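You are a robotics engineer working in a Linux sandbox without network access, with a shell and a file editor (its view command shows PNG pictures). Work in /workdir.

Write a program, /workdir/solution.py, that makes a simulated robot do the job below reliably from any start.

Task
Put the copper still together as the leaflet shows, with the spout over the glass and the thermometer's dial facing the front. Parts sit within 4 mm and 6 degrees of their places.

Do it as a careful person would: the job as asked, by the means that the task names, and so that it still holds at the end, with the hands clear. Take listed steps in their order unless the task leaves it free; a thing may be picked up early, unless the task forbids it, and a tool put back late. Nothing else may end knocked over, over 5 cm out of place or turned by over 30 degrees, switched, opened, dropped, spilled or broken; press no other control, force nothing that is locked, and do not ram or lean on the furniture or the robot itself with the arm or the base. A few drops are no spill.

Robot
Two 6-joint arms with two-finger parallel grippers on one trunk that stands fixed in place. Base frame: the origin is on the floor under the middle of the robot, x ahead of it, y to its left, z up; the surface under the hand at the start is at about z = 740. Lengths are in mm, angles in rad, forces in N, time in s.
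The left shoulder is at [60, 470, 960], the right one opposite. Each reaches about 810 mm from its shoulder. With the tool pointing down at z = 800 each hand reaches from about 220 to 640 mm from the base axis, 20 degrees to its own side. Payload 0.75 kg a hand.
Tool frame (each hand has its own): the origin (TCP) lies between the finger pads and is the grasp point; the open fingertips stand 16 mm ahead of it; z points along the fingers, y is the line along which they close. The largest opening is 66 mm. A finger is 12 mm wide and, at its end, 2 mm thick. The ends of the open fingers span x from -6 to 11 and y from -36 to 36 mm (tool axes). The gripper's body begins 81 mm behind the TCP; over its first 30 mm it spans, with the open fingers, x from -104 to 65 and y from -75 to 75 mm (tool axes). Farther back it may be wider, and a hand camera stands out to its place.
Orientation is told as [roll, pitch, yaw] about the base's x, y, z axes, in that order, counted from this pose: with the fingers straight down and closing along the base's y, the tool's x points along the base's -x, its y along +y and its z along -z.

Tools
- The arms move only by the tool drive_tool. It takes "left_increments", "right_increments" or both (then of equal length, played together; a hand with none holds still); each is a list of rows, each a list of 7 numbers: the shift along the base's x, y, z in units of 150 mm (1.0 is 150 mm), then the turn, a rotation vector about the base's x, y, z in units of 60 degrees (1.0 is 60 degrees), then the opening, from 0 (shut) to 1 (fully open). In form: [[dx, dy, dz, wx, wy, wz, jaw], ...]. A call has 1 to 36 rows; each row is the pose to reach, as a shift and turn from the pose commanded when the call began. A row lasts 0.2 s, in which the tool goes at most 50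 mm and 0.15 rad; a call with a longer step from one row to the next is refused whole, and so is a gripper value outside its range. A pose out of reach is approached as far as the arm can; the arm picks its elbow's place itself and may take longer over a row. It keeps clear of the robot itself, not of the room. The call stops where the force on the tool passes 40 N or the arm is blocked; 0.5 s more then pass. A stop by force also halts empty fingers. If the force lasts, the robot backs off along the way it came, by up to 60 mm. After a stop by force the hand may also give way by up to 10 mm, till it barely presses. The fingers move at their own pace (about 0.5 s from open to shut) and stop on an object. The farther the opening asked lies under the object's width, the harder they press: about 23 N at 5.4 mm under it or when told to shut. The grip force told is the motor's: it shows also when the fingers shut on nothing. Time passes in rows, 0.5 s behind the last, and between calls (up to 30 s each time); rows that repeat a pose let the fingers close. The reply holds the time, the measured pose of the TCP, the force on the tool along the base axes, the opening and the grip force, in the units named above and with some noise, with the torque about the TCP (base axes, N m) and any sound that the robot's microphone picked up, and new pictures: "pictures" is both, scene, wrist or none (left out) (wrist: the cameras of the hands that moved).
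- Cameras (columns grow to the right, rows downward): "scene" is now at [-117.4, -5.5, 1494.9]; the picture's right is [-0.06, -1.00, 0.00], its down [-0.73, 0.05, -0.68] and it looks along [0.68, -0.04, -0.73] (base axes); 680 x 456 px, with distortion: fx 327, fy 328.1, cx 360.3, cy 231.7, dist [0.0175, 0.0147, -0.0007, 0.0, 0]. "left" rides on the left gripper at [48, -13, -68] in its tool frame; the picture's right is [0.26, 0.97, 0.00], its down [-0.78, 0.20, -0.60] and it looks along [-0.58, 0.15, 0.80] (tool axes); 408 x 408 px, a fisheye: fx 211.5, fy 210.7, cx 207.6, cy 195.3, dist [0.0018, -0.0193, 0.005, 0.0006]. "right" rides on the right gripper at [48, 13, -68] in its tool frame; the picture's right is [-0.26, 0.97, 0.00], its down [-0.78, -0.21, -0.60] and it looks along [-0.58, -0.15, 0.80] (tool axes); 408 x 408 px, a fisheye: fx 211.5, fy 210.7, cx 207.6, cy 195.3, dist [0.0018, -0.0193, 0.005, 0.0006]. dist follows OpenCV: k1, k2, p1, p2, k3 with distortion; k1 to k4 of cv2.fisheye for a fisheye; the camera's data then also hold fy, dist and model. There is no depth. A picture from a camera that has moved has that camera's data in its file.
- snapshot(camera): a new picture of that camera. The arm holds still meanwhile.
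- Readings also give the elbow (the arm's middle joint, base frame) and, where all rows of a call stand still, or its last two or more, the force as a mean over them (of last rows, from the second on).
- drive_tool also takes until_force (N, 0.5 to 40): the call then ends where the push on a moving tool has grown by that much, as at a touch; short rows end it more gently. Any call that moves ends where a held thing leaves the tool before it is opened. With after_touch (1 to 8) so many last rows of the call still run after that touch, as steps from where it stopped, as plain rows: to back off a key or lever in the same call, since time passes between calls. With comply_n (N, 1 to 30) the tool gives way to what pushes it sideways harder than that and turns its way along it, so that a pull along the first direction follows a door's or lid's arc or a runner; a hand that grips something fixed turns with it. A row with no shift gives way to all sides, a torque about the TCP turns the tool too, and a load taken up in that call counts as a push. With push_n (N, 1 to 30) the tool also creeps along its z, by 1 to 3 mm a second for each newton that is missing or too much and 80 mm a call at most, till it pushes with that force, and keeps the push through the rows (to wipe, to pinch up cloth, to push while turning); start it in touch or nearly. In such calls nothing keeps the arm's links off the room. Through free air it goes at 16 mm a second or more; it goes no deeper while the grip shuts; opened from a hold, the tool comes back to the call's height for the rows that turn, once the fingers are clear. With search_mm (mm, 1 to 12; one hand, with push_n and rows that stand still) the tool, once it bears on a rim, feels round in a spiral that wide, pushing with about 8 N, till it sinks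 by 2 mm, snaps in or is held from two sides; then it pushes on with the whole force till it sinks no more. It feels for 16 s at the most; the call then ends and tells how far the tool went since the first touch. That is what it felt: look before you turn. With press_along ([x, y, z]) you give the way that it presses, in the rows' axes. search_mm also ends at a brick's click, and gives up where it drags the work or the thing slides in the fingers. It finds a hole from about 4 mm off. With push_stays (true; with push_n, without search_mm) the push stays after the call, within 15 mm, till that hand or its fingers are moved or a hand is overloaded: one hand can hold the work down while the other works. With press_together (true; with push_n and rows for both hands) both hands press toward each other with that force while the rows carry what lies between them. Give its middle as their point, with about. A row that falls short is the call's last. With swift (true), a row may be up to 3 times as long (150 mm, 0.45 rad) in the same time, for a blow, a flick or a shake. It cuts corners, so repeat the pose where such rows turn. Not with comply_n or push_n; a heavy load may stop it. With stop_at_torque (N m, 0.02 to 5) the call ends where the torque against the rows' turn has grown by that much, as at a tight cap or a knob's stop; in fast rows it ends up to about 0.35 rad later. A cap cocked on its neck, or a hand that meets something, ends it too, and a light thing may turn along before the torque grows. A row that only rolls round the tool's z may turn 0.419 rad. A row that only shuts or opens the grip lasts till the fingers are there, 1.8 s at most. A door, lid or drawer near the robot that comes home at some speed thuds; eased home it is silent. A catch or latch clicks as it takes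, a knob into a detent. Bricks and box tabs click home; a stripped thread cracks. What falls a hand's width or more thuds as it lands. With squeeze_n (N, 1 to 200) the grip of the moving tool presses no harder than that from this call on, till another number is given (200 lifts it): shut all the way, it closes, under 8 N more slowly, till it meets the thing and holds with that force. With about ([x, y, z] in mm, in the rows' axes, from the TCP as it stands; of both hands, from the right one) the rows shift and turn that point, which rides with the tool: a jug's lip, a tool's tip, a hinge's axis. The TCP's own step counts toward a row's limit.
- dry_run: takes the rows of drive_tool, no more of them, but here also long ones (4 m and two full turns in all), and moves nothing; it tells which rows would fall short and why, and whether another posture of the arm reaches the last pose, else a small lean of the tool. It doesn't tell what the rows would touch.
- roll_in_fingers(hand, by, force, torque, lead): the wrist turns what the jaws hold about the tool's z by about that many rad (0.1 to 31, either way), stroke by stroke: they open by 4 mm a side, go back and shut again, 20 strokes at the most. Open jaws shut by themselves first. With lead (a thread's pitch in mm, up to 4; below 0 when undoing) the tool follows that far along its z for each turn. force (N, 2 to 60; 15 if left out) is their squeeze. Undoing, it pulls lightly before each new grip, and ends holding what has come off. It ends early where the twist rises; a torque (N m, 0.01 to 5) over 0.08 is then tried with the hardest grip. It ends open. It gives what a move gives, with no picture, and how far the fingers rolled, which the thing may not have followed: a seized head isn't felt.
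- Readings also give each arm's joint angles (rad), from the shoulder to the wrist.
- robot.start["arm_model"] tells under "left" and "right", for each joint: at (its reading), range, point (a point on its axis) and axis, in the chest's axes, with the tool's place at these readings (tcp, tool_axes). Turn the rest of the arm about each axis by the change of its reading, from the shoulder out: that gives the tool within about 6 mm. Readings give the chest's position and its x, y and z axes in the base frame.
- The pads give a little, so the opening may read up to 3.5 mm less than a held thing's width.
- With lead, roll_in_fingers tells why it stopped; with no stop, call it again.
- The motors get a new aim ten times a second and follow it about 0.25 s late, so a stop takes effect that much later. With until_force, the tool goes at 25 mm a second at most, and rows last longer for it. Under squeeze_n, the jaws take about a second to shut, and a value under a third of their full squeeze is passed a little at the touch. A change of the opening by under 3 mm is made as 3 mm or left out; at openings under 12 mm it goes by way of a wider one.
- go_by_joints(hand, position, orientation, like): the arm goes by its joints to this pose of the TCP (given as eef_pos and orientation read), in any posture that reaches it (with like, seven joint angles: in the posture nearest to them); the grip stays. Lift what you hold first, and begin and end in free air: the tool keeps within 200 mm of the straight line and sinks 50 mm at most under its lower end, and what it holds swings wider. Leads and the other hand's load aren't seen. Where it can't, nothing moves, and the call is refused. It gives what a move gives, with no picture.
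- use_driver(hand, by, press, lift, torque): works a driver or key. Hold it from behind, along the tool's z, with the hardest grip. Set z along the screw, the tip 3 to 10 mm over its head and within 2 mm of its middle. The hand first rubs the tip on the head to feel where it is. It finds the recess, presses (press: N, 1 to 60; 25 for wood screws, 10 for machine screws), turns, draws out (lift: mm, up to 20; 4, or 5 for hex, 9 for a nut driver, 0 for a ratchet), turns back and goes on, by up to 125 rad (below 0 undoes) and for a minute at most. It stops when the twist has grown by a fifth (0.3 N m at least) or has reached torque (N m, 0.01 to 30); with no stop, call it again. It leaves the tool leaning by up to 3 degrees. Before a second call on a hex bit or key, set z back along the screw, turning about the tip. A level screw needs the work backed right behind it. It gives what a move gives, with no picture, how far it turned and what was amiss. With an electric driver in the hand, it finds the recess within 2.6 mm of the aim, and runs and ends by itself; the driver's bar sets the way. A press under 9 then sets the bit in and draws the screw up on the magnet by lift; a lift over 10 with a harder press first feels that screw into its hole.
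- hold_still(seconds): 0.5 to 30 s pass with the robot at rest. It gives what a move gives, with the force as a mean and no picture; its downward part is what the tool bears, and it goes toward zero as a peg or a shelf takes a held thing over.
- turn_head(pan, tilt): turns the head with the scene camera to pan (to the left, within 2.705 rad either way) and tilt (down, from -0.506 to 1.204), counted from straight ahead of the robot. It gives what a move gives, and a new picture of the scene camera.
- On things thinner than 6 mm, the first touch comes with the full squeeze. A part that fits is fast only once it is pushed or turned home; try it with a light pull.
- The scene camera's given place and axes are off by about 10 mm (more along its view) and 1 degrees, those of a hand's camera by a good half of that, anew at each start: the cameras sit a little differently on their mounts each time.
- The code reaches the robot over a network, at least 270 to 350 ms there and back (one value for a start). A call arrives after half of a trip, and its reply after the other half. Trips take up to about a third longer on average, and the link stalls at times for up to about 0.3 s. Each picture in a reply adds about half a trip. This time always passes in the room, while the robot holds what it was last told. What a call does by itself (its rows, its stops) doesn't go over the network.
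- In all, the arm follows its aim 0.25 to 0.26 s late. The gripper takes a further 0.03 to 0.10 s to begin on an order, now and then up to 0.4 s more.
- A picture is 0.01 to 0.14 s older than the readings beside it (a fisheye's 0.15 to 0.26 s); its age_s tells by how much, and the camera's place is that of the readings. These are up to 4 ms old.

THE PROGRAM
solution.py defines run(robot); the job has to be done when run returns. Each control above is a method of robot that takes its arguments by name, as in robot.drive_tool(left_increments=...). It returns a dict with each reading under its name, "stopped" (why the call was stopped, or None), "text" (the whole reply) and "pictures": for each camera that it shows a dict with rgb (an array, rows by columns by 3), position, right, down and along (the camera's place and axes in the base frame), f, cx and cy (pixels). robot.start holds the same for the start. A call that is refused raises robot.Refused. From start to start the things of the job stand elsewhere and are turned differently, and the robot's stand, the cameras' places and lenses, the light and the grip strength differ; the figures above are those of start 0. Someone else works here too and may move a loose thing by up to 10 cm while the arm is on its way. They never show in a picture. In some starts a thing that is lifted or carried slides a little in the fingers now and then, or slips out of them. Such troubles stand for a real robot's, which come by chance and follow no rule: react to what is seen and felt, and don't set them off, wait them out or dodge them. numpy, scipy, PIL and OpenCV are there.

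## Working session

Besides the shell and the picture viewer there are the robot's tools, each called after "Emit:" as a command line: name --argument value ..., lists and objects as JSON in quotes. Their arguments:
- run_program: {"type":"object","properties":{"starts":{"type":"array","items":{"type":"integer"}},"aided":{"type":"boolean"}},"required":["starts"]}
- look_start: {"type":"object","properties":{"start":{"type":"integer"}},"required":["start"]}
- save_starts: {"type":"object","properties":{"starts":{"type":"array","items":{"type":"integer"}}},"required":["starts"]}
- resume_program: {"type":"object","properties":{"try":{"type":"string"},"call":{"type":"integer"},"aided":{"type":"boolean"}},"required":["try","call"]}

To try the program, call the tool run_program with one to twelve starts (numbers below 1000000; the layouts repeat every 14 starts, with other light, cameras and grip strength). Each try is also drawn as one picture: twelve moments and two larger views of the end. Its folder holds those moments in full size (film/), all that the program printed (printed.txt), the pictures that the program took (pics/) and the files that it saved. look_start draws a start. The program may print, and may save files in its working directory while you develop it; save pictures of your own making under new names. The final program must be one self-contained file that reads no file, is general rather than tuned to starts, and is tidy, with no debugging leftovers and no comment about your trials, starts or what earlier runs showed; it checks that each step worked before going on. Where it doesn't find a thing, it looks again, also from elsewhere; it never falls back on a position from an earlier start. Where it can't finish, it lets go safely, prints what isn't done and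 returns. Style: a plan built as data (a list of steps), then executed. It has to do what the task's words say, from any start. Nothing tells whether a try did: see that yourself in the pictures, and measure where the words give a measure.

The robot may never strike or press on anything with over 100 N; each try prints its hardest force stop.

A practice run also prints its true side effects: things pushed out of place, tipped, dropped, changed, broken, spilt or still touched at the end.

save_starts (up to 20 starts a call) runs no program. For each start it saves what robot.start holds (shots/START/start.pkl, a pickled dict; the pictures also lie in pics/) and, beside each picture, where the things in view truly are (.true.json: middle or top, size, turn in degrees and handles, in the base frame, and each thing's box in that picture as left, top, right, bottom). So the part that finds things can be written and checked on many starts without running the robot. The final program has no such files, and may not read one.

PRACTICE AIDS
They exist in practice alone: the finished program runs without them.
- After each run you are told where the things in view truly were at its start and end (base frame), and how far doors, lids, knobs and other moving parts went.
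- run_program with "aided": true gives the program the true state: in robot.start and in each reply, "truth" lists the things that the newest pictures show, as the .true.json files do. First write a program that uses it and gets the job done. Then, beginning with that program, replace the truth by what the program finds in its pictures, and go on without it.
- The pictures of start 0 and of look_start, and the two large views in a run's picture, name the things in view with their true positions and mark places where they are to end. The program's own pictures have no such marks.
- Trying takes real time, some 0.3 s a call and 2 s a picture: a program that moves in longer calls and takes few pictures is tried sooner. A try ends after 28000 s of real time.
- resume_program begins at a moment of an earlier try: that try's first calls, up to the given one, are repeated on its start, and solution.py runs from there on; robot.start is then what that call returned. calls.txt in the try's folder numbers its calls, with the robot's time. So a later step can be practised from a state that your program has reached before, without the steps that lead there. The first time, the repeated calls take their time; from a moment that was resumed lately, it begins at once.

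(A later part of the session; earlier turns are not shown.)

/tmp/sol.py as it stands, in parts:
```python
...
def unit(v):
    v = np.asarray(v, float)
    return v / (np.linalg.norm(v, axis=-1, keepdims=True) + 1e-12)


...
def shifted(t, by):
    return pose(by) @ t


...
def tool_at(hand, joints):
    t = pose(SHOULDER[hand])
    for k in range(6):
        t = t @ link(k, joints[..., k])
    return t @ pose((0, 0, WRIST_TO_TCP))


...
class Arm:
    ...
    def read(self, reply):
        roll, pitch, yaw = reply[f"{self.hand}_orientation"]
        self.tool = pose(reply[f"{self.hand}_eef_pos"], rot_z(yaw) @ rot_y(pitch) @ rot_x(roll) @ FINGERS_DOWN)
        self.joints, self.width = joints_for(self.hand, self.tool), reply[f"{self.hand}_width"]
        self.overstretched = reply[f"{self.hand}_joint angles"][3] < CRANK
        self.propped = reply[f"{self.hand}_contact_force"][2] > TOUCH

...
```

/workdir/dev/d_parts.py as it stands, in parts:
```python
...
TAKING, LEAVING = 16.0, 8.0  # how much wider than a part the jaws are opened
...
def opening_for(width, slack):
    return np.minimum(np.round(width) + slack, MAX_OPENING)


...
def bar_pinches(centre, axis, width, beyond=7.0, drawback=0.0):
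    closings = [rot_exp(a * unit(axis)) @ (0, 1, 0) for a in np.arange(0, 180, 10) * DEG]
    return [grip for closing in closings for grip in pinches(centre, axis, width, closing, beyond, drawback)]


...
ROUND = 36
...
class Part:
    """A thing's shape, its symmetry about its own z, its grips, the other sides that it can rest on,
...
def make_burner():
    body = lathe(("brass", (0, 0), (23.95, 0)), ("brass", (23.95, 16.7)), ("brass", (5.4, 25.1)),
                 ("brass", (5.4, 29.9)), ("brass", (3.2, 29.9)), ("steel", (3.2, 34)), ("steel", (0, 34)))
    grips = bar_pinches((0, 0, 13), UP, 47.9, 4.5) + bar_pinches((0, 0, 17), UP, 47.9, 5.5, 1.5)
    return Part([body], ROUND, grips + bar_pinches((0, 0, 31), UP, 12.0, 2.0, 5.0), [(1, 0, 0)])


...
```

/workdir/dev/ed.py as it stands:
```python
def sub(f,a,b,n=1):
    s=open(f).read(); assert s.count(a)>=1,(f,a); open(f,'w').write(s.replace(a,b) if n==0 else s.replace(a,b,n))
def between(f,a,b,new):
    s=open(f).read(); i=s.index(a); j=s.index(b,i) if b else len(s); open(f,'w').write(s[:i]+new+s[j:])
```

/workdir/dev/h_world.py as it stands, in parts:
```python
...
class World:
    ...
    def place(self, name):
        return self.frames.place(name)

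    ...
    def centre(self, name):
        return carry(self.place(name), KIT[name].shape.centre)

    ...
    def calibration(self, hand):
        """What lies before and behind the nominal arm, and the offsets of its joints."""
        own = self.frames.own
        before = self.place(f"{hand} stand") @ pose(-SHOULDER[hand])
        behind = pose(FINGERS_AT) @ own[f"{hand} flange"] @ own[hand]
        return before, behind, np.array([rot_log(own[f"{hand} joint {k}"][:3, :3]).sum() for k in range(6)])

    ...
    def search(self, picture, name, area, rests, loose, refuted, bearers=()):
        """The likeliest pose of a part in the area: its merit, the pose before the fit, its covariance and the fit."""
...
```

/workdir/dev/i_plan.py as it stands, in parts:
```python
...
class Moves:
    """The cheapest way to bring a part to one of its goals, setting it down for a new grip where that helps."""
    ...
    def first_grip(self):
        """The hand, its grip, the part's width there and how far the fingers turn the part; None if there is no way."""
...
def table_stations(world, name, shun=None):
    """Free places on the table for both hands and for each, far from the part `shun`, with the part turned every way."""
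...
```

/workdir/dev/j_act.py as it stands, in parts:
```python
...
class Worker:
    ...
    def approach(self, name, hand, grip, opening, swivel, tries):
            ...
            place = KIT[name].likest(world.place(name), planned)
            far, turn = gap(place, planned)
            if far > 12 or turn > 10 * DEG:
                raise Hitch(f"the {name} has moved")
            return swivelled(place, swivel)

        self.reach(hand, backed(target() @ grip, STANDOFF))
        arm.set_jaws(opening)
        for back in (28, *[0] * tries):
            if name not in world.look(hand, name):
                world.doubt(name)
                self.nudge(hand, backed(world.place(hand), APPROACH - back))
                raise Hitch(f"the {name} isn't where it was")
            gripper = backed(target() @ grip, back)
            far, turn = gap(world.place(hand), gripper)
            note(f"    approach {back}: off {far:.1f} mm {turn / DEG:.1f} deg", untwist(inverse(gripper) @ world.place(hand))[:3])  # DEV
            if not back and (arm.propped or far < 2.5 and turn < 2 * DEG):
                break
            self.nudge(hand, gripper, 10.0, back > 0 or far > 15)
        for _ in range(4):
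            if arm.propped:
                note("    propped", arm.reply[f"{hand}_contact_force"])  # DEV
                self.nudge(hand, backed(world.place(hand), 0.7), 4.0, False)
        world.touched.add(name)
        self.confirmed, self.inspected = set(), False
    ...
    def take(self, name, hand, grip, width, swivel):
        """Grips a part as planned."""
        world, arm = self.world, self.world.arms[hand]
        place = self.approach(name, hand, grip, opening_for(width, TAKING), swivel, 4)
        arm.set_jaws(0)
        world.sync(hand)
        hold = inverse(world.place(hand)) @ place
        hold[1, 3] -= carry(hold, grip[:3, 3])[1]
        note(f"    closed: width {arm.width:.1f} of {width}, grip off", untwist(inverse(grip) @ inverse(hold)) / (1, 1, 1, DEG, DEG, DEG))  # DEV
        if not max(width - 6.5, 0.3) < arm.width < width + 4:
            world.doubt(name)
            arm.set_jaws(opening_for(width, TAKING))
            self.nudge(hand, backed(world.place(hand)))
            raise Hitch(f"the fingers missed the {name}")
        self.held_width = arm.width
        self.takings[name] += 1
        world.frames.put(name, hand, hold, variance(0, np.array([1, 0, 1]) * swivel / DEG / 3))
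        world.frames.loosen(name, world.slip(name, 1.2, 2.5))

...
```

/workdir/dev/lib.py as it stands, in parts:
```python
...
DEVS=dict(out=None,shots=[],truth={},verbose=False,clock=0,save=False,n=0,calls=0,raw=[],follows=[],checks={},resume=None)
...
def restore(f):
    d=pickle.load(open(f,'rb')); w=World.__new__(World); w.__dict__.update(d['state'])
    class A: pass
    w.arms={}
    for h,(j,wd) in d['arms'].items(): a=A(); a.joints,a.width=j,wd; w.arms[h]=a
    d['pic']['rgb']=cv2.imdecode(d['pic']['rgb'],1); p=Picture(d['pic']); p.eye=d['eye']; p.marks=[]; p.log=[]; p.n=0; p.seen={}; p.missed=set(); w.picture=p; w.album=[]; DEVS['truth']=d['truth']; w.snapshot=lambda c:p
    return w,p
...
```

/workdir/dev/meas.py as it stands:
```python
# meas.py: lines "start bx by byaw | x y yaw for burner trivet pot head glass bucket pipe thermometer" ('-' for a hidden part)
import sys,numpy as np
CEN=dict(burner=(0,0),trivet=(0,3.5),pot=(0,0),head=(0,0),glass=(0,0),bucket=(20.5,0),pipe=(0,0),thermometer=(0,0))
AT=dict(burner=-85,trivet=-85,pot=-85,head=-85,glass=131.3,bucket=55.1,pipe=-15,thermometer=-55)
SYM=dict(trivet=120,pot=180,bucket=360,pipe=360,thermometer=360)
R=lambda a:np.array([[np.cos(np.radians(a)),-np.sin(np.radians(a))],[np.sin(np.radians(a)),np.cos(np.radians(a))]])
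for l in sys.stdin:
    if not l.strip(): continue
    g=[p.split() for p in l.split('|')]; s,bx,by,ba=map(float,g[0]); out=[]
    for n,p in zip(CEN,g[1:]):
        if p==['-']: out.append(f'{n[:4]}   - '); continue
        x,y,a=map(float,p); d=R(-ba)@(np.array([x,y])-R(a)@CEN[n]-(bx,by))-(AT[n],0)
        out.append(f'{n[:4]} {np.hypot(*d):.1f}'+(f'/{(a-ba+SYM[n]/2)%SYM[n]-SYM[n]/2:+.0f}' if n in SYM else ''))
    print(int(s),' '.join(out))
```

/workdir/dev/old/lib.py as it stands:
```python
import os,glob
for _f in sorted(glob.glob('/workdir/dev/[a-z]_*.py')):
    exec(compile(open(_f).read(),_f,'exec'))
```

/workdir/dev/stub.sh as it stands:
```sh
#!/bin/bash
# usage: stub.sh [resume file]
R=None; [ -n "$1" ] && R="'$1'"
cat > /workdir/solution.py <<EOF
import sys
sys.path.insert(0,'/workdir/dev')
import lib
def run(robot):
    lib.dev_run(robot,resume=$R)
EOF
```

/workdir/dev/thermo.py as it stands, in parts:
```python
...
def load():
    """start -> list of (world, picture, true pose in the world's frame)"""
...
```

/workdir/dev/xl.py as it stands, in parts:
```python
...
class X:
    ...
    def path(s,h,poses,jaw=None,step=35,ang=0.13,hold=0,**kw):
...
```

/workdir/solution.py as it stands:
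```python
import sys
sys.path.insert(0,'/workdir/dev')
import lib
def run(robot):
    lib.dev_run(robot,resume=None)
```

```bash
cd /workdir/dev; cat > t87.py <<'E'
from lib import *
import re
DEVS['out']=open('/dev/null','w')
for d in sorted(glob.glob('/workdir/runs/0[23]*_start*')):
    if not os.path.exists(d+'/out.txt') or d.split('/')[-1][:3] in('027','028','029'): continue
    L=open(d+'/out.txt').read().split('\n'); last=None
    for i,l in enumerate(L):
        if l.startswith('   #'): last=int(l.split()[0][1:])
        m=re.match(r"HITCH the (\w+) (isn't where it was|has moved)",l)
        if m:
            n=m.group(1); k=last
            for l2 in L[i:]:
                if l2.startswith('   #'): k=int(l2.split()[0][1:])
                if l2.startswith('  plan'): break
            try:
                a=restore(f'{d}/w{last:03d}.pkl')[0].centre(n); b=restore(f'{d}/w{k+1:03d}.pkl')[0].centre(n)
            except Exception as e: continue
            r=lambda p:min(np.hypot(*(p-SHOULDER[h])[:2]) for h in HANDS)
            if np.linalg.norm(a-b)>14: print(d[-12:],n,a[:2].round(),b[:2].round(),'moved',round(np.linalg.norm((a-b)[:2])),'r',round(r(a)),'->',round(r(b)),'from origin',round(np.hypot(*a[:2])),round(np.hypot(*b[:2])))
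E
python t87.py
```

```text
/021_start71 trivet [759. 343.] [831. 278.] moved 97 r 710 -> 794 from origin 833 876
/021_start74 pot [479. 231.] [435. 171.] moved 75 r 483 -> 479 from origin 532 467
/021_start80 head [583. 432.] [594. 406.] moved 29 r 524 -> 538 from origin 725 720
/021_start83 glass [ 466. -422.] [ 373. -447.] moved 97 r 409 -> 314 from origin 629 582
/022_start91 burner [539. 138.] [491. 203.] moved 81 r 583 -> 507 from origin 556 531
/023_start94 burner [354. 375.] [302. 407.] moved 61 r 309 -> 250 from origin 516 507
025_start105 trivet [652. 240.] [607. 199.] moved 60 r 635 -> 611 from origin 695 639
026_start115 pot [317. 351.] [270. 293.] moved 75 r 283 -> 275 from origin 473 398
030_start145 burner [435. 479.] [440. 412.] moved 68 r 375 -> 384 from origin 647 603
030_start149 trivet [604. 232.] [657. 199.] moved 62 r 594 -> 655 from origin 647 686
032_start168 burner [332. 294.] [352. 370.] moved 78 r 324 -> 308 from origin 444 510
033_start172 pot [474. 240.] [420. 204.] moved 65 r 473 -> 447 from origin 531 467
035_start193 bucket [ 341. -439.] [ 273. -467.] moved 74 r 283 -> 213 from origin 556 541
035_start200 burner [785. 303.] [770. 205.] moved 99 r 744 -> 758 from origin 841 797
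035_start201 burner [431. 482.] [482. 557.] moved 90 r 372 -> 431 from origin 647 736
035_start202 trivet [684. 287.] [696. 228.] moved 61 r 651 -> 681 from origin 742 732
035_start203 burner [540. 142.] [553. 204.] moved 64 r 581 -> 560 from origin 558 589
035_start204 trivet [689. 274.] [687. 200.] moved 74 r 659 -> 683 from origin 742 716
```

```bash
cd /workdir/dev; grep -h "of 12.0, grip" ../runs/0[23]*/out.txt | cut -c1-100; echo; cat > t88.py <<'E'
import re,glob,numpy as np,collections
D=collections.defaultdict(list); N=collections.Counter()
for f in glob.glob('/workdir/runs/03*/out.txt'):
    name=None;k=0
    for l in open(f):
        m=re.match(r'  plan (?:twist )?(\w+)',l)
        if m: name=m.group(1);k=0
        if l.startswith('    approach 0'): k+=1
        m=re.search(r'closed: .*grip off \[(.*)\]',l)
        if m: v=np.array(m.group(1).split(),float); D[name].append(np.r_[np.hypot(v[0],v[2]),k])
for n,v in D.items():
    v=np.array(v); print(n,len(v),'off >3:',(v[:,0]>3).sum(),'max',v[:,0].max().round(1),'tries',np.bincount(v[:,1].astype(int)), 'offs at 4:',v[v[:,1]==4,0].round(1))
E
python t88.py; cat > t89.py <<'E'
from lib import *
rows=[]
for d in sorted(glob.glob('/workdir/runs/03[1-5]*_start*')):
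    if not os.path.exists(d+'/raw.pkl'): continue
    raw,F=pickle.load(open(d+'/raw.pkl','rb'))
    for f in F:
        if f['done'] and f['free'] and f.get('held') in ('bucket','pot') and f['end'][1]>.85:
            rows.append((round(gap(tool_at(f['hand'],f['aims'][-1]),tool_at(f['hand'],f['end']))[0]),d[-3:],f['held']))
print(sorted(rows)[::-1][:24])
E
python t89.py
```

```text
    closed: width 13.8 of 12.0, grip off [-0.8  0.   0.6 -0.1 -0.1 -0.1]
    closed: width 13.8 of 12.0, grip off [-0.9 -0.  -0.2 -0.2 -0.2  0.4]
    closed: width 13.9 of 12.0, grip off [-0.5 -0.   0.7 -0.  -0.1  0.1]
    closed: width 13.8 of 12.0, grip off [-0.7  0.  -0.3  0.3 -0.  -0. ]
    closed: width 13.9 of 12.0, grip off [ 0.2 -0.  -1.  -0.  -0.1 -0.1]
    closed: width 13.9 of 12.0, grip off [ 0.2 -0.  -0.1 -0.  -0.3 -0.2]
    closed: width 13.8 of 12.0, grip off [ 1.5  0.   0.6  0.1 -0.1  0.1]
    closed: width 5.5 of 12.0, grip off [-5.6  0.  -0.6  0.2 -0.6 -0.4]

burner 56 off >3: 2 max 5.6 tries [ 0  0 47  6  3] offs at 4: [2.1 5.6 2.8]
trivet 58 off >3: 0 max 2.9 tries [ 0  0 46 10  2] offs at 4: [1.6 1.2]
pot 51 off >3: 1 max 3.3 tries [ 0  0 46  5] offs at 4: []
head 51 off >3: 1 max 3.0 tries [ 0  0 48  0  3] offs at 4: [0.8 3.  1.1]
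glass 52 off >3: 2 max 3.5 tries [ 0  0 46  4  2] offs at 4: [0.3 2.5]
bucket 55 off >3: 0 max 2.7 tries [ 0  0 46  7  2] offs at 4: [0.1 1.4]
pipe 66 off >3: 2 max 3.3 tries [ 0  0 58  5  3] offs at 4: [0.7 1.8 1.1]
thermometer 148 off >3: 6 max 4.8 tries [  0   0 112  27   9] offs at 4: [0.4 0.8 1.9 1.  0.9 1.2 1.5 0.5 2. ]
[(59, '151', 'bucket'), (56, '179', 'bucket'), (56, '165', 'bucket'), (56, '152', 'bucket'), (56, '151', 'bucket'), (54, '193', 'bucket'), (54, '180', 'bucket'), (54, '155', 'bucket'), (53, '197', 'bucket'), (53, '169', 'bucket'), (52, '194', 'bucket'), (52, '179', 'bucket'), (52, '166', 'bucket'), (51, '194', 'bucket'), (50, '169', 'bucket'), (49, '197', 'bucket'), (49, '196', 'pot'), (49, '196', 'pot'), (49, '180', 'bucket'), (49, '171', 'pot'), (49, '166', 'bucket'), (49, '152', 'bucket'), (48, '155', 'bucket'), (47, '171', 'pot')]
```

```bash
cd /workdir/dev; cat > e1.py <<'E'
from ed import *
sub('j_act.py','for back in (28, *[0] * tries):','for attempt, back in enumerate((28, *[0] * tries)):')
sub('j_act.py','arm.propped or far < 2.5 and turn < 2 * DEG','arm.propped or far < 2.2 + 0.15 * attempt and turn < 2 * DEG')
sub('j_act.py','opening_for(width, TAKING), swivel, 4)','opening_for(width, TAKING), swivel, 8)')
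sub('d_parts.py','''    return Part([body], ROUND, grips + bar_pinches((0, 0, 31), UP, 12.0, 2.0, 5.0), [(1, 0, 0)])
''','''    grips += bar_pinches((0, 0, 31), UP, 12.0, 2.0, 5.0) + bar_pinches((0, 0, 31), UP, 12.0, -0.5, 12.0)
    return Part([body], ROUND, grips, [(1, 0, 0)])
''')
E
PYTHONPATH=. python e1.py; cat > t90.py <<'E'
from lib import *
import sys
DEVS['out']=sys.stdout
wk=pickle.load(open('/workdir/runs/035_start200/c142.pkl','rb'))[0]; w=wk.world
P=w.place('burner'); u=unit((P[:3,3]-SHOULDER['left'])*(1,1,0))
for d in (-6,-3,0,2,4,6,8,10):
    w.frames.own['burner']=shifted(P,d*u); r=np.hypot(*(w.place('burner')[:3,3]-SHOULDER['left'])[:2])
    m=Moves(w,'burner',PLAN[1].goals,lambda:table_stations(w,'burner')); print(round(r),end=' '); c=m.first_grip(); print('' if c else 'none', end='\n' if not c else '')
print(w.calibration('left')[2])
E
python t90.py; ls ../runs/035_start200/c1*.pkl
```

```text
753   plan burner: left cost 13.8 of 13.8 (direct 13.8) width 12.0 swivel 0 tilt 48
756   plan burner: left cost 20.9 of 20.9 (direct 20.9) width 12.0 swivel 0 tilt 48
759   plan burner: left cost 15.1 of 15.1 (direct 15.1) width 12.0 swivel 0 tilt 56
761   plan burner: left cost 22.0 of 22.0 (direct 22.0) width 12.0 swivel 0 tilt 56
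763 none
765 none
767 none
769 none
[ 0.  -0.  -0.  -0.   0.1  0.1]
../runs/035_start200/c104.pkl
../runs/035_start200/c142.pkl
../runs/035_start200/c157.pkl
../runs/035_start200/c171.pkl
../runs/035_start200/c185.pkl
../runs/035_start200/c199.pkl
```

```bash
cd /workdir/dev; ./stub.sh 035_start200/c142.pkl; cat ../solution.py; sed -n '140,143p' ../runs/035_start200/calls.txt
```

```text
import sys
sys.path.insert(0,'/workdir/dev')
import lib
def run(robot):
    lib.dev_run(robot,resume='035_start200/c142.pkl')
140 432.6 s drive_tool
141 435.1 s drive_tool
142 435.5 s snapshot
143 447.4 s drive_tool
```

Emit:
resume_program --try "035_start200" --call 142 --aided false

```text
start 200: the program ran to its end; ended at 1219 s after 306 calls; force stops 0; side effects: none; picture: runs/036_start200/film.png
truly, at the start (base frame, mm): still base middle [446.0, -23.0, 779.0], turned 174.0 degrees; spirit burner middle [780.0, 299.0, 758.0], turned -91.0 degrees; iron trivet middle [656.0, 232.0, 769.0], turned -97.0 degrees; copper pot middle [482.0, 225.0, 784.0], turned -13.0 degrees; onion head middle [517.0, 395.0, 779.0], turned -128.0 degrees; tasting glass middle [539.0, -379.0, 764.0], turned -66.0 degrees; cooling bucket middle [516.0, -263.0, 792.0], turned 109.0 degrees; swan neck pipe middle [657.0, -292.0, 799.0], turned -92.0 degrees; dial thermometer middle [610.0, -480.0, 746.0], turned -95.0 degrees
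truly, at the end (base frame, mm): still base middle [446.0, -23.0, 779.0], turned 174.0 degrees; spirit burner middle [531.0, -30.0, 774.0], turned -166.0 degrees; iron trivet middle [530.0, -33.0, 777.0], turned 175.0 degrees; copper pot middle [530.0, -29.0, 842.0], turned -5.0 degrees; onion head middle [530.0, -30.0, 913.0], turned -88.0 degrees; tasting glass middle [315.0, -9.0, 780.0], turned -3.0 degrees; cooling bucket middle [370.0, -16.0, 864.0], turned 174.0 degrees; swan neck pipe middle [459.0, -25.0, 951.0], turned 175.0 degrees; dial thermometer middle [499.0, -28.0, 1011.0], turned 172.0 degrees
```

```bash
cd /workdir/dev; head -24 ../runs/036_start200/out.txt | cut -c1-150; echo; python meas.py <<'E'
193 351 -121 -76|-|334 -37 -76|332 -38 104|331 -38 -63|383 -247 146|369 -193 -76|348 -105 -76|338 -67 -77
194 395 -114 -59|-|349 -40 61|352 -42 122|351 -42 5|464 -226 -88|435 -179 -59|388 -102 -58|368 -68 -58
195 346 -73 -98|-|360 11 -98|356 10 82|357 10 20|328 -203 149|334 -149 -100|347 -60 -97|352 -21 -98
196 359 -82 87|355 -167 0|355 -163 -33|354 -168 87|353 -168 97|366 48 23|364 -8 86|358 -99 86|355 -139 85
197 458 39 -27|-|385 75 -147|382 76 153|382 76 -104|576 -20 173|525 5 -27|443 46 -26|407 63 -27
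198 453 -56 0|-|366 -60 121|368 -57 0|368 -56 -77|584 -55 147|528 -54 0|437 -55 1|397 -56 -1
199 481 89 161|563 61 55|562 56 161|563 59 161|563 59 46|357 132 -177|411 113 161|496 82 160|533 69 161
201 338 20 90|337 -65 0|339 -61 -31|337 -65 -90|337 -65 13|339 150 85|338 96 88|336 6 90|336 -34 89
202 436 13 10|-|351 -2 130|353 -1 -171|353 0 165|566 35 85|511 27 7|421 11 10|382 5 10
203 423 -60 -160|504 -32 50|504 -29 -40|504 -32 -159|503 -31 -176|300 -106 127|352 -86 -163|438 -55 -160|475 -40 -160
204 377 28 -2|-|292 33 -1|292 29 -1|292 30 -99|508 23 -98|452 26 -2|361 28 -1|321 29 -1
200 446 -23 174|531 -30 0|530 -33 175|530 -29 -5|530 -30 -88|315 -9 -3|370 -16 174|459 -25 175|499 -28 172
E
```

```text
  check burner 333.7 -16.2 mm tilt 0.1 turn -0.0 
STEP c142 t0 put the burner in its place unsure: []
  check burner 333.7 -16.2 mm tilt 0.1 turn -0.0 
  plan burner: left cost 15.1 of 15.1 (direct 15.1) width 12.0 swivel 0 tilt 56
   #58 c145 l left 0.93/0.5 burn 0.76/1.5 burner -
    approach 28: off 52.9 mm 0.7 deg [ -1.5  -0.1 -52.9]
   #59 c147 l left 0.93/0.4 burn 0.57/2.6 burner -
    approach 0: off 28.9 mm 0.5 deg [  1.2  -2.2 -28.8]
   #60 c149 l left 0.93/0.5 burn 0.49/2.1 burner -
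    approach 0: off 2.0 mm 0.6 deg [ 0.9 -1.3 -1.3]
    closed: width 13.9 of 12.0, grip off [ 1.   0.  -0.2 -0.2  0.1  0.2]
   #61 c152 l burn 0.54/0.5 burner -
  to base [-85.    0.   16.3] 110
   #62 c156 l burn 0.56/0.5 base 0.62/1.1 hold 0.74/0.4 pipe 0.59/0.3v9 buck 0.71/0.4~v0 burner -
   #63 c158 l burn 0.54/0.2 base 0.72/0.7 hold 0.59/0.4 buck 0.80/0.2v1 burner -
    to 10 [0. 0. 0.] off [ 1.3 -1.2 13. ] [-1.7, 1.4, 1.8] 
   #64 c160 l burn 0.45/0.8 base 0.68/0.7 hold 0.57/0.3 buck 0.87/0.1v0 burner -
    to -3.0 [0. 0. 0.] off [0.5 0.  0.4] [-5.6, 3.4, 1.8] 
    opened 
   #65 c163 l left 0.62/0.4 base 0.80/0.5 hold 0.80/0.5 burn 0.52/0.9 buck 0.84/0.4v3 burner -
    released 
  check trivet 360.4 -7.7 mm tilt 0.2 turn 5.3 
STEP c163 t493 put the trivet in its place unsure: []
  check trivet 360.4 -7.7 mm tilt 0.2 turn 5.3 

193 burn   -  triv 0.7/+0 pot 1.6/+0 head 0.8 glas 1.4 buck 1.4/+0 pipe 1.6/+0 ther 0.7/-1
194 burn   -  triv 1.0/+0 pot 1.2/+1 head 0.9 glas 1.5 buck 1.1/+0 pipe 1.1/+1 ther 1.8/+1
195 burn   -  triv 1.3/+0 pot 2.2/+0 head 1.4 glas 0.3 buck 1.5/-2 pipe 2.1/+1 ther 3.0/+0
196 burn 0.5 triv 1.7/+0 pot 1.2/+0 head 1.9 glas 1.1 buck 1.6/-1 pipe 2.0/-1 ther 2.4/-2
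197 burn   -  triv 0.9/+0 pot 1.6/+0 head 1.6 glas 1.2 buck 0.5/+0 pipe 1.6/+1 ther 2.2/+0
198 burn   -  triv 2.4/+1 pot 1.0/+0 head 0.0 glas 1.0 buck 2.1/+0 pipe 1.4/+1 ther 1.0/-1
199 burn 1.7 triv 2.7/+0 pot 2.8/+0 head 2.8 glas 0.3 buck 1.6/+0 pipe 2.3/-1 ther 2.1/+0
201 burn 1.0 triv 1.3/-1 pot 1.0/+0 head 1.0 glas 1.6 buck 0.8/-2 pipe 2.2/+0 ther 2.2/-1
202 burn   -  triv 2.4/+0 pot 1.0/-1 head 1.9 glas 1.1 buck 2.0/-3 pipe 0.6/+0 ther 1.6/+0
203 burn 1.6 triv 1.4/+0 pot 1.6/+1 head 0.1 glas 1.2 buck 1.2/-3 pipe 0.9/+0 ther 1.2/+0
204 burn   -  triv 1.5/+1 pot 2.0/+1 head 1.0 glas 0.5 buck 0.8/+0 pipe 1.1/+1 ther 1.4/+1
200 burn 1.9 triv 2.4/+1 pot 2.9/+1 head 2.0 glas 0.5 buck 1.2/+0 pipe 2.0/+1 ther 1.9/-2
```

```bash
cd /workdir/dev; grep -B9 -A9 "HITCH" ../runs/035_start196/out.txt | grep -v "dial marks" | cut -c1-150 | head -50; for d in ../runs/035_*; do echo -n "${d: -3}: $(grep -c 'plan twist' $d/out.txt)/$(grep -c 'plan thermometer' $d/out.txt) $(grep 'check lean' $d/out.txt | tail -1 | cut -c20-25) $(grep 'check thermometer' $d/out.txt | tail -1 | cut -c21-60); "; done
```

```text
    confirm thermometer: seen True moved 0.6 1.5 settled True -
  check thermometer 2.9 -0.7 mm tilt 5.4 turn -2.6 
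  plan twist thermometer: right cost 0.4 width 11.4 from -3 to 0
   #156 c401 r righ 0.88/0.3 pipe 0.34/0.7v5 base 0.71/0.3 buck 0.63/0.6~v0 pot 0.46/0.3~v-3 head 0.35/0.8 ther 0.64/0.6v0 thermometer -
    approach 28: off 52.9 mm 0.4 deg [  0.6   1.1 -52.9]
      jump thermometer 0.53 1.3 -> 0.74 [ 5.1 -1.9 -5.1 -4.7  0.  -0.8]
   #157 c403 r righ 0.89/0.3 pipe 0.38/0.8v8 base 0.71/0.3 buck 0.62/0.4~v0 ther 0.74/2.0v0 pot 0.41/0.5~v-1 head 0.35/1.1 thermometer -
    approach 0: off 35.0 mm 5.2 deg [  2.3  -0.9 -34.9]
   #158 c405 r righ 0.87/0.3 pipe 0.56/1.1v12 base 0.73/0.2 buck 0.70/0.4~v0 ther 0.57/2.2v0 pot 0.35/0.4~v-1 head 0.46/1.3 thermometer -
HITCH the thermometer has moved 
STEP c405 t982 put the thermometer in its place unsure: []
  check thermometer 6.3 -3.8 mm tilt 14.0 turn -2.5 
  plan thermometer: right cost 3.1 of 3.1 (direct 3.1) width 11.4 swivel 0 tilt 9
      jump thermometer 0.42 0.6 -> 0.69 [-5.3  2.2  1.6 -7.4 -0.   2.1]
   #159 c409 r righ 0.92/0.3 base 0.46/0.4 pipe 0.41/1.0v1 pot 0.58/0.7v20 hold 0.85/1.0 buck 0.79/0.6~v0 head 0.42/0.4 ther 0.69/1.9v0 thermometer -
HITCH the thermometer has moved 
STEP c409 t994 put the thermometer in its place unsure: []
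  check thermometer 2.3 -1.4 mm tilt 4.5 turn -1.0 
  plan twist thermometer: left cost 1.3 width 11.4 from -1 to 0
   #160 c413 l left 0.65/0.6 pipe 0.69/0.8v9 hold 0.97/0.4 pot 0.83/0.3~v0 head 0.73/1.2 ther 0.79/0.8v0 thermometer -
    approach 28: off 48.1 mm 0.6 deg [  1.8  -1.  -48. ]
   #161 c415 l left 0.66/0.5 pipe 0.65/0.7v12 ther 0.78/1.0v0 hold 0.97/0.5 head 0.74/1.1 pot 0.95/0.2~v0 thermometer -
    approach 0: off 28.2 mm 0.3 deg [  1.1   2.7 -28.1]
   #162 c417 l left 0.70/0.5 pipe 0.59/0.9v3 ther 0.68/1.2v0 head 0.80/1.0 hold 0.97/0.6 thermometer -
    approach 0: off 0.6 mm 0.6 deg [-0.5 -0.1  0.2]
193: 1/1 0.79  0.4 -0.3 mm tilt 0.6 turn -0.7 ; 194: 3/2 0.16  0.2 -0.3 mm tilt 0.3 turn 0.4 ; 195: 0/1 0.74  0.8 -0.0 mm tilt 1.6 turn -0.5 ; 196: 4/2 1.03  1.0 -0.2 mm tilt 2.0 turn -1.2 ; 197: 4/1 0.67  0.6 -0.3 mm tilt 1.1 turn 0.7 ; 198: 1/1 0.45  0.5 -0.5 mm tilt 1.0 turn 0.2 ; 199: 3/1 0.71  0.6 -0.1 mm tilt 1.0 turn 1.0 ; 200: 0/0 235.10 236.3 -101.5 mm tilt 90.1 turn 86.7 ; 201: 2/1 0.19  0.2 -0.2 mm tilt 0.3 turn -2.1 ; 202: 3/1 1.01  0.7 -0.8 mm tilt 1.3 turn 0.5 ; 203: 0/1 1.19  1.2 -0.2 mm tilt 2.4 turn 0.0 ; 204: 0/1 0.59  0.6 -0.5 mm tilt 1.1 turn -1.2 ; 
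```

```bash
cd /workdir/dev; ./stub.sh; cat ../solution.py
```

```text
import sys
sys.path.insert(0,'/workdir/dev')
import lib
def run(robot):
    lib.dev_run(robot,resume=None)
```

Emit:
run_program --starts '[205,206,207,208,209,210,211,212,213,214,215,216]' --aided false

```text
start 205: the program ran to its end; ended at 1426 s after 522 calls; force stops 1, the hardest at 40 N; side effects: none; picture: runs/037_start205/film.png
truly, at the start (base frame, mm): still base middle [451.0, -3.0, 779.0], turned -151.0 degrees; spirit burner middle [714.0, 337.0, 758.0], turned -85.0 degrees; iron trivet middle [607.0, 230.0, 769.0], turned 2.0 degrees; copper pot middle [388.0, 275.0, 784.0], turned 6.0 degrees; onion head middle [405.0, 522.0, 779.0], turned -28.0 degrees; tasting glass middle [517.0, -371.0, 764.0], turned -89.0 degrees; cooling bucket middle [323.0, -254.0, 792.0], turned 135.0 degrees; swan neck pipe middle [626.0, -294.0, 799.0], turned -107.0 degrees; dial thermometer middle [642.0, -468.0, 746.0], turned -52.0 degrees
truly, at the end (base frame, mm): still base middle [451.0, -3.0, 779.0], turned -152.0 degrees; iron trivet middle [526.0, 40.0, 777.0], turned -31.0 degrees; copper pot middle [525.0, 36.0, 842.0], turned -151.0 degrees; onion head middle [526.0, 37.0, 913.0], turned -106.0 degrees; tasting glass middle [337.0, -65.0, 780.0], turned 158.0 degrees; cooling bucket middle [385.0, -40.0, 864.0], turned -151.0 degrees; swan neck pipe middle [464.0, 4.0, 951.0], turned -151.0 degrees; dial thermometer middle [499.0, 24.0, 1011.0], turned -149.0 degrees
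While trying to put the head in its place: the head has slipped out of the fingers

start 206: the program ran to its end; ended at 867 s after 321 calls; force stops 0; side effects: none; picture: runs/037_start206/film.png
truly, at the start (base frame, mm): still base middle [470.0, -5.0, 779.0], turned 0.0 degrees; spirit burner middle [349.0, 368.0, 758.0], turned 48.0 degrees; iron trivet middle [647.0, 315.0, 769.0], turned 52.0 degrees; copper pot middle [410.0, 225.0, 784.0], turned 147.0 degrees; onion head middle [618.0, 483.0, 779.0], turned 138.0 degrees; tasting glass middle [515.0, -407.0, 764.0], turned -67.0 degrees; cooling bucket middle [399.0, -286.0, 792.0], turned -12.0 degrees; swan neck pipe middle [594.0, -256.0, 799.0], turned -86.0 degrees; dial thermometer middle [650.0, -432.0, 746.0], turned -5.0 degrees
truly, at the end (base frame, mm): still base middle [470.0, -5.0, 779.0], turned 0.0 degrees; iron trivet middle [384.0, -3.0, 777.0], turned 0.0 degrees; copper pot middle [385.0, -6.0, 842.0], turned 0.0 degrees; onion head middle [386.0, -6.0, 913.0], turned 140.0 degrees; tasting glass middle [601.0, -5.0, 780.0], turned -155.0 degrees; cooling bucket middle [546.0, -4.0, 864.0], turned -2.0 degrees; swan neck pipe middle [455.0, -5.0, 951.0], turned 1.0 degrees; dial thermometer middle [414.0, -6.0, 1011.0], turned 3.0 degrees

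start 207: the program ran to its end; ended at 706 s after 292 calls; force stops 0; side effects: none; picture: runs/037_start207/film.png
truly, at the start (base frame, mm): still base middle [351.0, -121.0, 779.0], turned -76.0 degrees; spirit burner middle [514.0, 487.0, 758.0], turned -113.0 degrees; iron trivet middle [626.0, 106.0, 769.0], turned 35.0 degrees; copper pot middle [356.0, 269.0, 784.0], turned 166.0 degrees; onion head middle [510.0, 298.0, 779.0], turned -175.0 degrees; tasting glass middle [376.0, -435.0, 764.0], turned -107.0 degrees; cooling bucket middle [628.0, -50.0, 792.0], turned -10.0 degrees; swan neck pipe middle [611.0, -232.0, 799.0], turned -108.0 degrees; dial thermometer middle [524.0, -476.0, 753.0], turned -107.0 degrees; pipe holder middle [602.0, -258.0, 770.0], turned -108.0 degrees
truly, at the end (base frame, mm): still base middle [351.0, -121.0, 779.0], turned -76.0 degrees; iron trivet middle [333.0, -36.0, 777.0], turned -76.0 degrees; copper pot middle [331.0, -36.0, 842.0], turned 104.0 degrees; onion head middle [332.0, -36.0, 913.0], turned 100.0 degrees; tasting glass middle [384.0, -248.0, 780.0], turned -154.0 degrees; cooling bucket middle [370.0, -193.0, 864.0], turned -77.0 degrees; swan neck pipe middle [349.0, -104.0, 951.0], turned -76.0 degrees; dial thermometer middle [340.0, -65.0, 1011.0], turned -76.0 degrees
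While trying to put the head in its place: the head has moved
While trying to put the head in its place: the head isn't where it was

start 208: the program ran to its end; ended at 929 s after 334 calls; force stops 0; side effects: none; picture: runs/037_start208/film.png
truly, at the start (base frame, mm): still base middle [395.0, -114.0, 779.0], turned -59.0 degrees; spirit burner middle [449.0, 331.0, 758.0], turned 42.0 degrees; iron trivet middle [589.0, 178.0, 769.0], turned 26.0 degrees; copper pot middle [383.0, 198.0, 784.0], turned -14.0 degrees; onion head middle [613.0, 396.0, 779.0], turned 125.0 degrees; tasting glass middle [443.0, -387.0, 764.0], turned -40.0 degrees; cooling bucket middle [736.0, -341.0, 792.0], turned -62.0 degrees; swan neck pipe middle [593.0, -219.0, 799.0], turned -91.0 degrees; dial thermometer middle [660.0, -305.0, 746.0], turned -45.0 degrees; pipe holder middle [593.0, -246.0, 770.0], turned -91.0 degrees
truly, at the end (base frame, mm): still base middle [395.0, -114.0, 779.0], turned -59.0 degrees; iron trivet middle [349.0, -40.0, 777.0], turned 62.0 degrees; copper pot middle [350.0, -40.0, 842.0], turned 122.0 degrees; onion head middle [350.0, -41.0, 913.0], turned 6.0 degrees; tasting glass middle [463.0, -227.0, 780.0], turned -129.0 degrees; cooling bucket middle [435.0, -178.0, 864.0], turned -60.0 degrees; swan neck pipe middle [388.0, -101.0, 951.0], turned -58.0 degrees; dial thermometer middle [367.0, -66.0, 1011.0], turned -58.0 degrees

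start 209: the program ran to its end; ended at 680 s after 274 calls; force stops 0; side effects: none; picture: runs/037_start209/film.png
truly, at the start (base frame, mm): still base middle [346.0, -73.0, 779.0], turned -98.0 degrees; spirit burner middle [652.0, -91.0, 758.0], turned 1.0 degrees; iron trivet middle [618.0, 169.0, 769.0], turned -124.0 degrees; copper pot middle [329.0, 238.0, 784.0], turned -24.0 degrees; onion head middle [513.0, 339.0, 779.0], turned 96.0 degrees; tasting glass middle [457.0, -424.0, 764.0], turned -114.0 degrees; cooling bucket middle [311.0, -387.0, 792.0], turned 17.0 degrees; swan neck pipe middle [654.0, -253.0, 799.0], turned -104.0 degrees; dial thermometer middle [626.0, -415.0, 766.0], turned -131.0 degrees; pipe holder middle [647.0, -280.0, 770.0], turned -104.0 degrees
truly, at the end (base frame, mm): still base middle [346.0, -72.0, 779.0], turned -98.0 degrees; iron trivet middle [356.0, 10.0, 777.0], turned 142.0 degrees; copper pot middle [359.0, 13.0, 842.0], turned -98.0 degrees; onion head middle [358.0, 12.0, 913.0], turned 50.0 degrees; tasting glass middle [328.0, -202.0, 780.0], turned -35.0 degrees; cooling bucket middle [334.0, -146.0, 864.0], turned -100.0 degrees; swan neck pipe middle [348.0, -58.0, 951.0], turned -99.0 degrees; dial thermometer middle [355.0, -18.0, 1011.0], turned -98.0 degrees

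start 210: the program ran to its end; ended at 890 s after 349 calls; force stops 0; side effects: none; picture: runs/037_start210/film.png
truly, at the start (base frame, mm): still base middle [359.0, -82.0, 779.0], turned 87.0 degrees; spirit burner middle [326.0, 295.0, 758.0], turned 93.0 degrees; iron trivet middle [711.0, 192.0, 769.0], turned -51.0 degrees; copper pot middle [454.0, 178.0, 784.0], turned 4.0 degrees; onion head middle [617.0, 353.0, 779.0], turned -132.0 degrees; tasting glass middle [383.0, -504.0, 764.0], turned 141.0 degrees; cooling bucket middle [442.0, -356.0, 792.0], turned -63.0 degrees; swan neck pipe middle [643.0, -277.0, 799.0], turned -85.0 degrees; dial thermometer middle [799.0, -394.0, 753.0], turned 160.0 degrees
truly, at the end (base frame, mm): still base middle [359.0, -82.0, 779.0], turned 86.0 degrees; spirit burner middle [354.0, -166.0, 774.0], turned 168.0 degrees; iron trivet middle [350.0, -167.0, 777.0], turned 87.0 degrees; copper pot middle [354.0, -167.0, 842.0], turned -94.0 degrees; onion head middle [354.0, -167.0, 913.0], turned 114.0 degrees; tasting glass middle [367.0, 50.0, 780.0], turned 37.0 degrees; cooling bucket middle [363.0, -6.0, 864.0], turned 86.0 degrees; swan neck pipe middle [358.0, -96.0, 951.0], turned 87.0 degrees; dial thermometer middle [356.0, -135.0, 1011.0], turned 86.0 degrees

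start 211: the program ran to its end; ended at 761 s after 320 calls; force stops 0; side effects: none; picture: runs/037_start211/film.png
truly, at the start (base frame, mm): still base middle [458.0, 39.0, 779.0], turned -27.0 degrees; spirit burner middle [593.0, 364.0, 758.0], turned 80.0 degrees; iron trivet middle [751.0, 336.0, 769.0], turned -134.0 degrees; copper pot middle [462.0, 324.0, 784.0], turned -177.0 degrees; onion head middle [564.0, 474.0, 779.0], turned -2.0 degrees; tasting glass middle [419.0, -256.0, 764.0], turned -95.0 degrees; cooling bucket middle [747.0, -346.0, 792.0], turned -67.0 degrees; swan neck pipe middle [614.0, -245.0, 799.0], turned -92.0 degrees; dial thermometer middle [609.0, -367.0, 778.0], turned -92.0 degrees
truly, at the end (base frame, mm): still base middle [458.0, 39.0, 779.0], turned -27.0 degrees; iron trivet middle [384.0, 76.0, 777.0], turned -147.0 degrees; copper pot middle [381.0, 77.0, 842.0], turned -27.0 degrees; onion head middle [381.0, 77.0, 913.0], turned 20.0 degrees; tasting glass middle [576.0, -20.0, 780.0], turned 172.0 degrees; cooling bucket middle [525.0, 5.0, 864.0], turned -27.0 degrees; swan neck pipe middle [443.0, 45.0, 951.0], turned -27.0 degrees; dial thermometer middle [409.0, 63.0, 1011.0], turned -28.0 degrees

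start 212: the program ran to its end; ended at 841 s after 329 calls; force stops 0; side effects: none; picture: runs/037_start212/film.png
truly, at the start (base frame, mm): still base middle [452.0, -56.0, 779.0], turned 0.0 degrees; spirit burner middle [623.0, 147.0, 758.0], turned 140.0 degrees; iron trivet middle [526.0, 309.0, 769.0], turned 143.0 degrees; copper pot middle [322.0, 326.0, 784.0], turned -116.0 degrees; onion head middle [725.0, 322.0, 779.0], turned -59.0 degrees; tasting glass middle [404.0, -383.0, 764.0], turned -124.0 degrees; cooling bucket middle [445.0, -262.0, 792.0], turned 70.0 degrees; swan neck pipe middle [635.0, -257.0, 799.0], turned -80.0 degrees; dial thermometer middle [706.0, -367.0, 766.0], turned -138.0 degrees
truly, at the end (base frame, mm): still base middle [453.0, -56.0, 779.0], turned 1.0 degrees; iron trivet middle [365.0, -60.0, 777.0], turned 121.0 degrees; copper pot middle [368.0, -57.0, 842.0], turned 0.0 degrees; onion head middle [368.0, -57.0, 913.0], turned -78.0 degrees; tasting glass middle [585.0, -55.0, 780.0], turned 147.0 degrees; cooling bucket middle [528.0, -54.0, 864.0], turned 1.0 degrees; swan neck pipe middle [438.0, -56.0, 951.0], turned 1.0 degrees; dial thermometer middle [398.0, -57.0, 1011.0], turned 1.0 degrees

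start 213: the program ran to its end; ended at 1179 s after 424 calls; force stops 0; side effects: none; picture: runs/037_start213/film.png
truly, at the start (base frame, mm): still base middle [481.0, 89.0, 779.0], turned 161.0 degrees; spirit burner middle [552.0, 271.0, 758.0], turned -162.0 degrees; iron trivet middle [581.0, 391.0, 769.0], turned 95.0 degrees; copper pot middle [315.0, 359.0, 784.0], turned -61.0 degrees; onion head middle [756.0, 501.0, 779.0], turned 84.0 degrees; tasting glass middle [500.0, -302.0, 764.0], turned -58.0 degrees; cooling bucket middle [457.0, -133.0, 792.0], turned 96.0 degrees; swan neck pipe middle [613.0, -203.0, 799.0], turned -93.0 degrees; dial thermometer middle [597.0, -479.0, 753.0], turned 87.0 degrees
truly, at the end (base frame, mm): still base middle [481.0, 89.0, 779.0], turned 161.0 degrees; iron trivet middle [561.0, 58.0, 777.0], turned 161.0 degrees; copper pot middle [560.0, 60.0, 842.0], turned 161.0 degrees; onion head middle [560.0, 60.0, 913.0], turned 36.0 degrees; tasting glass middle [357.0, 131.0, 780.0], turned -167.0 degrees; cooling bucket middle [410.0, 114.0, 864.0], turned 161.0 degrees; swan neck pipe middle [494.0, 84.0, 951.0], turned 160.0 degrees; dial thermometer middle [531.0, 70.0, 1011.0], turned 160.0 degrees

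start 214: the program ran to its end; ended at 1166 s after 465 calls; force stops 0; side effects: none; picture: runs/037_start214/film.png
truly, at the start (base frame, mm): still base middle [446.0, -23.0, 779.0], turned 174.0 degrees; spirit burner middle [780.0, 299.0, 758.0], turned -91.0 degrees; iron trivet middle [656.0, 232.0, 769.0], turned -97.0 degrees; copper pot middle [482.0, 225.0, 784.0], turned -13.0 degrees; onion head middle [517.0, 395.0, 779.0], turned -128.0 degrees; tasting glass middle [539.0, -379.0, 764.0], turned -66.0 degrees; cooling bucket middle [516.0, -263.0, 792.0], turned 109.0 degrees; swan neck pipe middle [657.0, -292.0, 799.0], turned -92.0 degrees; dial thermometer middle [610.0, -480.0, 746.0], turned -95.0 degrees
truly, at the end (base frame, mm): still base middle [446.0, -23.0, 779.0], turned 174.0 degrees; spirit burner middle [531.0, -32.0, 774.0], turned -145.0 degrees; iron trivet middle [533.0, -29.0, 777.0], turned -66.0 degrees; copper pot middle [530.0, -32.0, 842.0], turned -6.0 degrees; onion head middle [530.0, -33.0, 913.0], turned -114.0 degrees; tasting glass middle [315.0, -9.0, 780.0], turned -21.0 degrees; cooling bucket middle [371.0, -17.0, 864.0], turned 174.0 degrees; swan neck pipe middle [460.0, -26.0, 951.0], turned 174.0 degrees; dial thermometer middle [500.0, -31.0, 1011.0], turned 174.0 degrees

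start 215: the program ran to its end; ended at 879 s after 381 calls; force stops 0; side effects: none; picture: runs/037_start215/film.png
truly, at the start (base frame, mm): still base middle [338.0, 20.0, 779.0], turned 90.0 degrees; spirit burner middle [432.0, 481.0, 758.0], turned -16.0 degrees; iron trivet middle [646.0, 229.0, 769.0], turned -7.0 degrees; copper pot middle [457.0, 272.0, 784.0], turned -2.0 degrees; onion head middle [630.0, 454.0, 779.0], turned 133.0 degrees; tasting glass middle [457.0, -381.0, 764.0], turned 151.0 degrees; cooling bucket middle [348.0, -241.0, 792.0], turned 67.0 degrees; swan neck pipe middle [629.0, -219.0, 799.0], turned -72.0 degrees; dial thermometer middle [667.0, -335.0, 778.0], turned -72.0 degrees; pipe holder middle [638.0, -245.0, 770.0], turned -72.0 degrees
truly, at the end (base frame, mm): still base middle [338.0, 20.0, 779.0], turned 90.0 degrees; spirit burner middle [337.0, -65.0, 774.0], turned 83.0 degrees; iron trivet middle [339.0, -61.0, 777.0], turned -30.0 degrees; copper pot middle [336.0, -64.0, 842.0], turned 89.0 degrees; onion head middle [337.0, -63.0, 913.0], turned 13.0 degrees; tasting glass middle [339.0, 151.0, 780.0], turned 112.0 degrees; cooling bucket middle [338.0, 97.0, 864.0], turned 88.0 degrees; swan neck pipe middle [338.0, 7.0, 951.0], turned 90.0 degrees; dial thermometer middle [338.0, -33.0, 1011.0], turned 90.0 degrees

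start 216: the program ran to its end; ended at 1088 s after 423 calls; force stops 0; side effects: none; picture: runs/037_start216/film.png
truly, at the start (base frame, mm): still base middle [436.0, 13.0, 779.0], turned 10.0 degrees; spirit burner middle [558.0, 316.0, 758.0], turned 149.0 degrees; iron trivet middle [679.0, 274.0, 769.0], turned 157.0 degrees; copper pot middle [414.0, 221.0, 784.0], turned 88.0 degrees; onion head middle [626.0, 455.0, 779.0], turned 145.0 degrees; tasting glass middle [416.0, -419.0, 764.0], turned -170.0 degrees; cooling bucket middle [408.0, -232.0, 792.0], turned 101.0 degrees; swan neck pipe middle [622.0, -256.0, 799.0], turned -86.0 degrees; dial thermometer middle [792.0, -389.0, 753.0], turned 178.0 degrees; pipe holder middle [624.0, -283.0, 770.0], turned -86.0 degrees; still leaflet middle [814.0, -115.0, 873.0], turned -92.0 degrees
truly, at the end (base frame, mm): still base middle [436.0, 13.0, 779.0], turned 10.0 degrees; iron trivet middle [351.0, -2.0, 777.0], turned 130.0 degrees; copper pot middle [352.0, 1.0, 842.0], turned -170.0 degrees; onion head middle [353.0, 0.0, 913.0], turned 166.0 degrees; tasting glass middle [566.0, 36.0, 780.0], turned 95.0 degrees; cooling bucket middle [511.0, 26.0, 864.0], turned 9.0 degrees; swan neck pipe middle [421.0, 11.0, 951.0], turned 9.0 degrees; dial thermometer middle [382.0, 4.0, 1011.0], turned 11.0 degrees
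```

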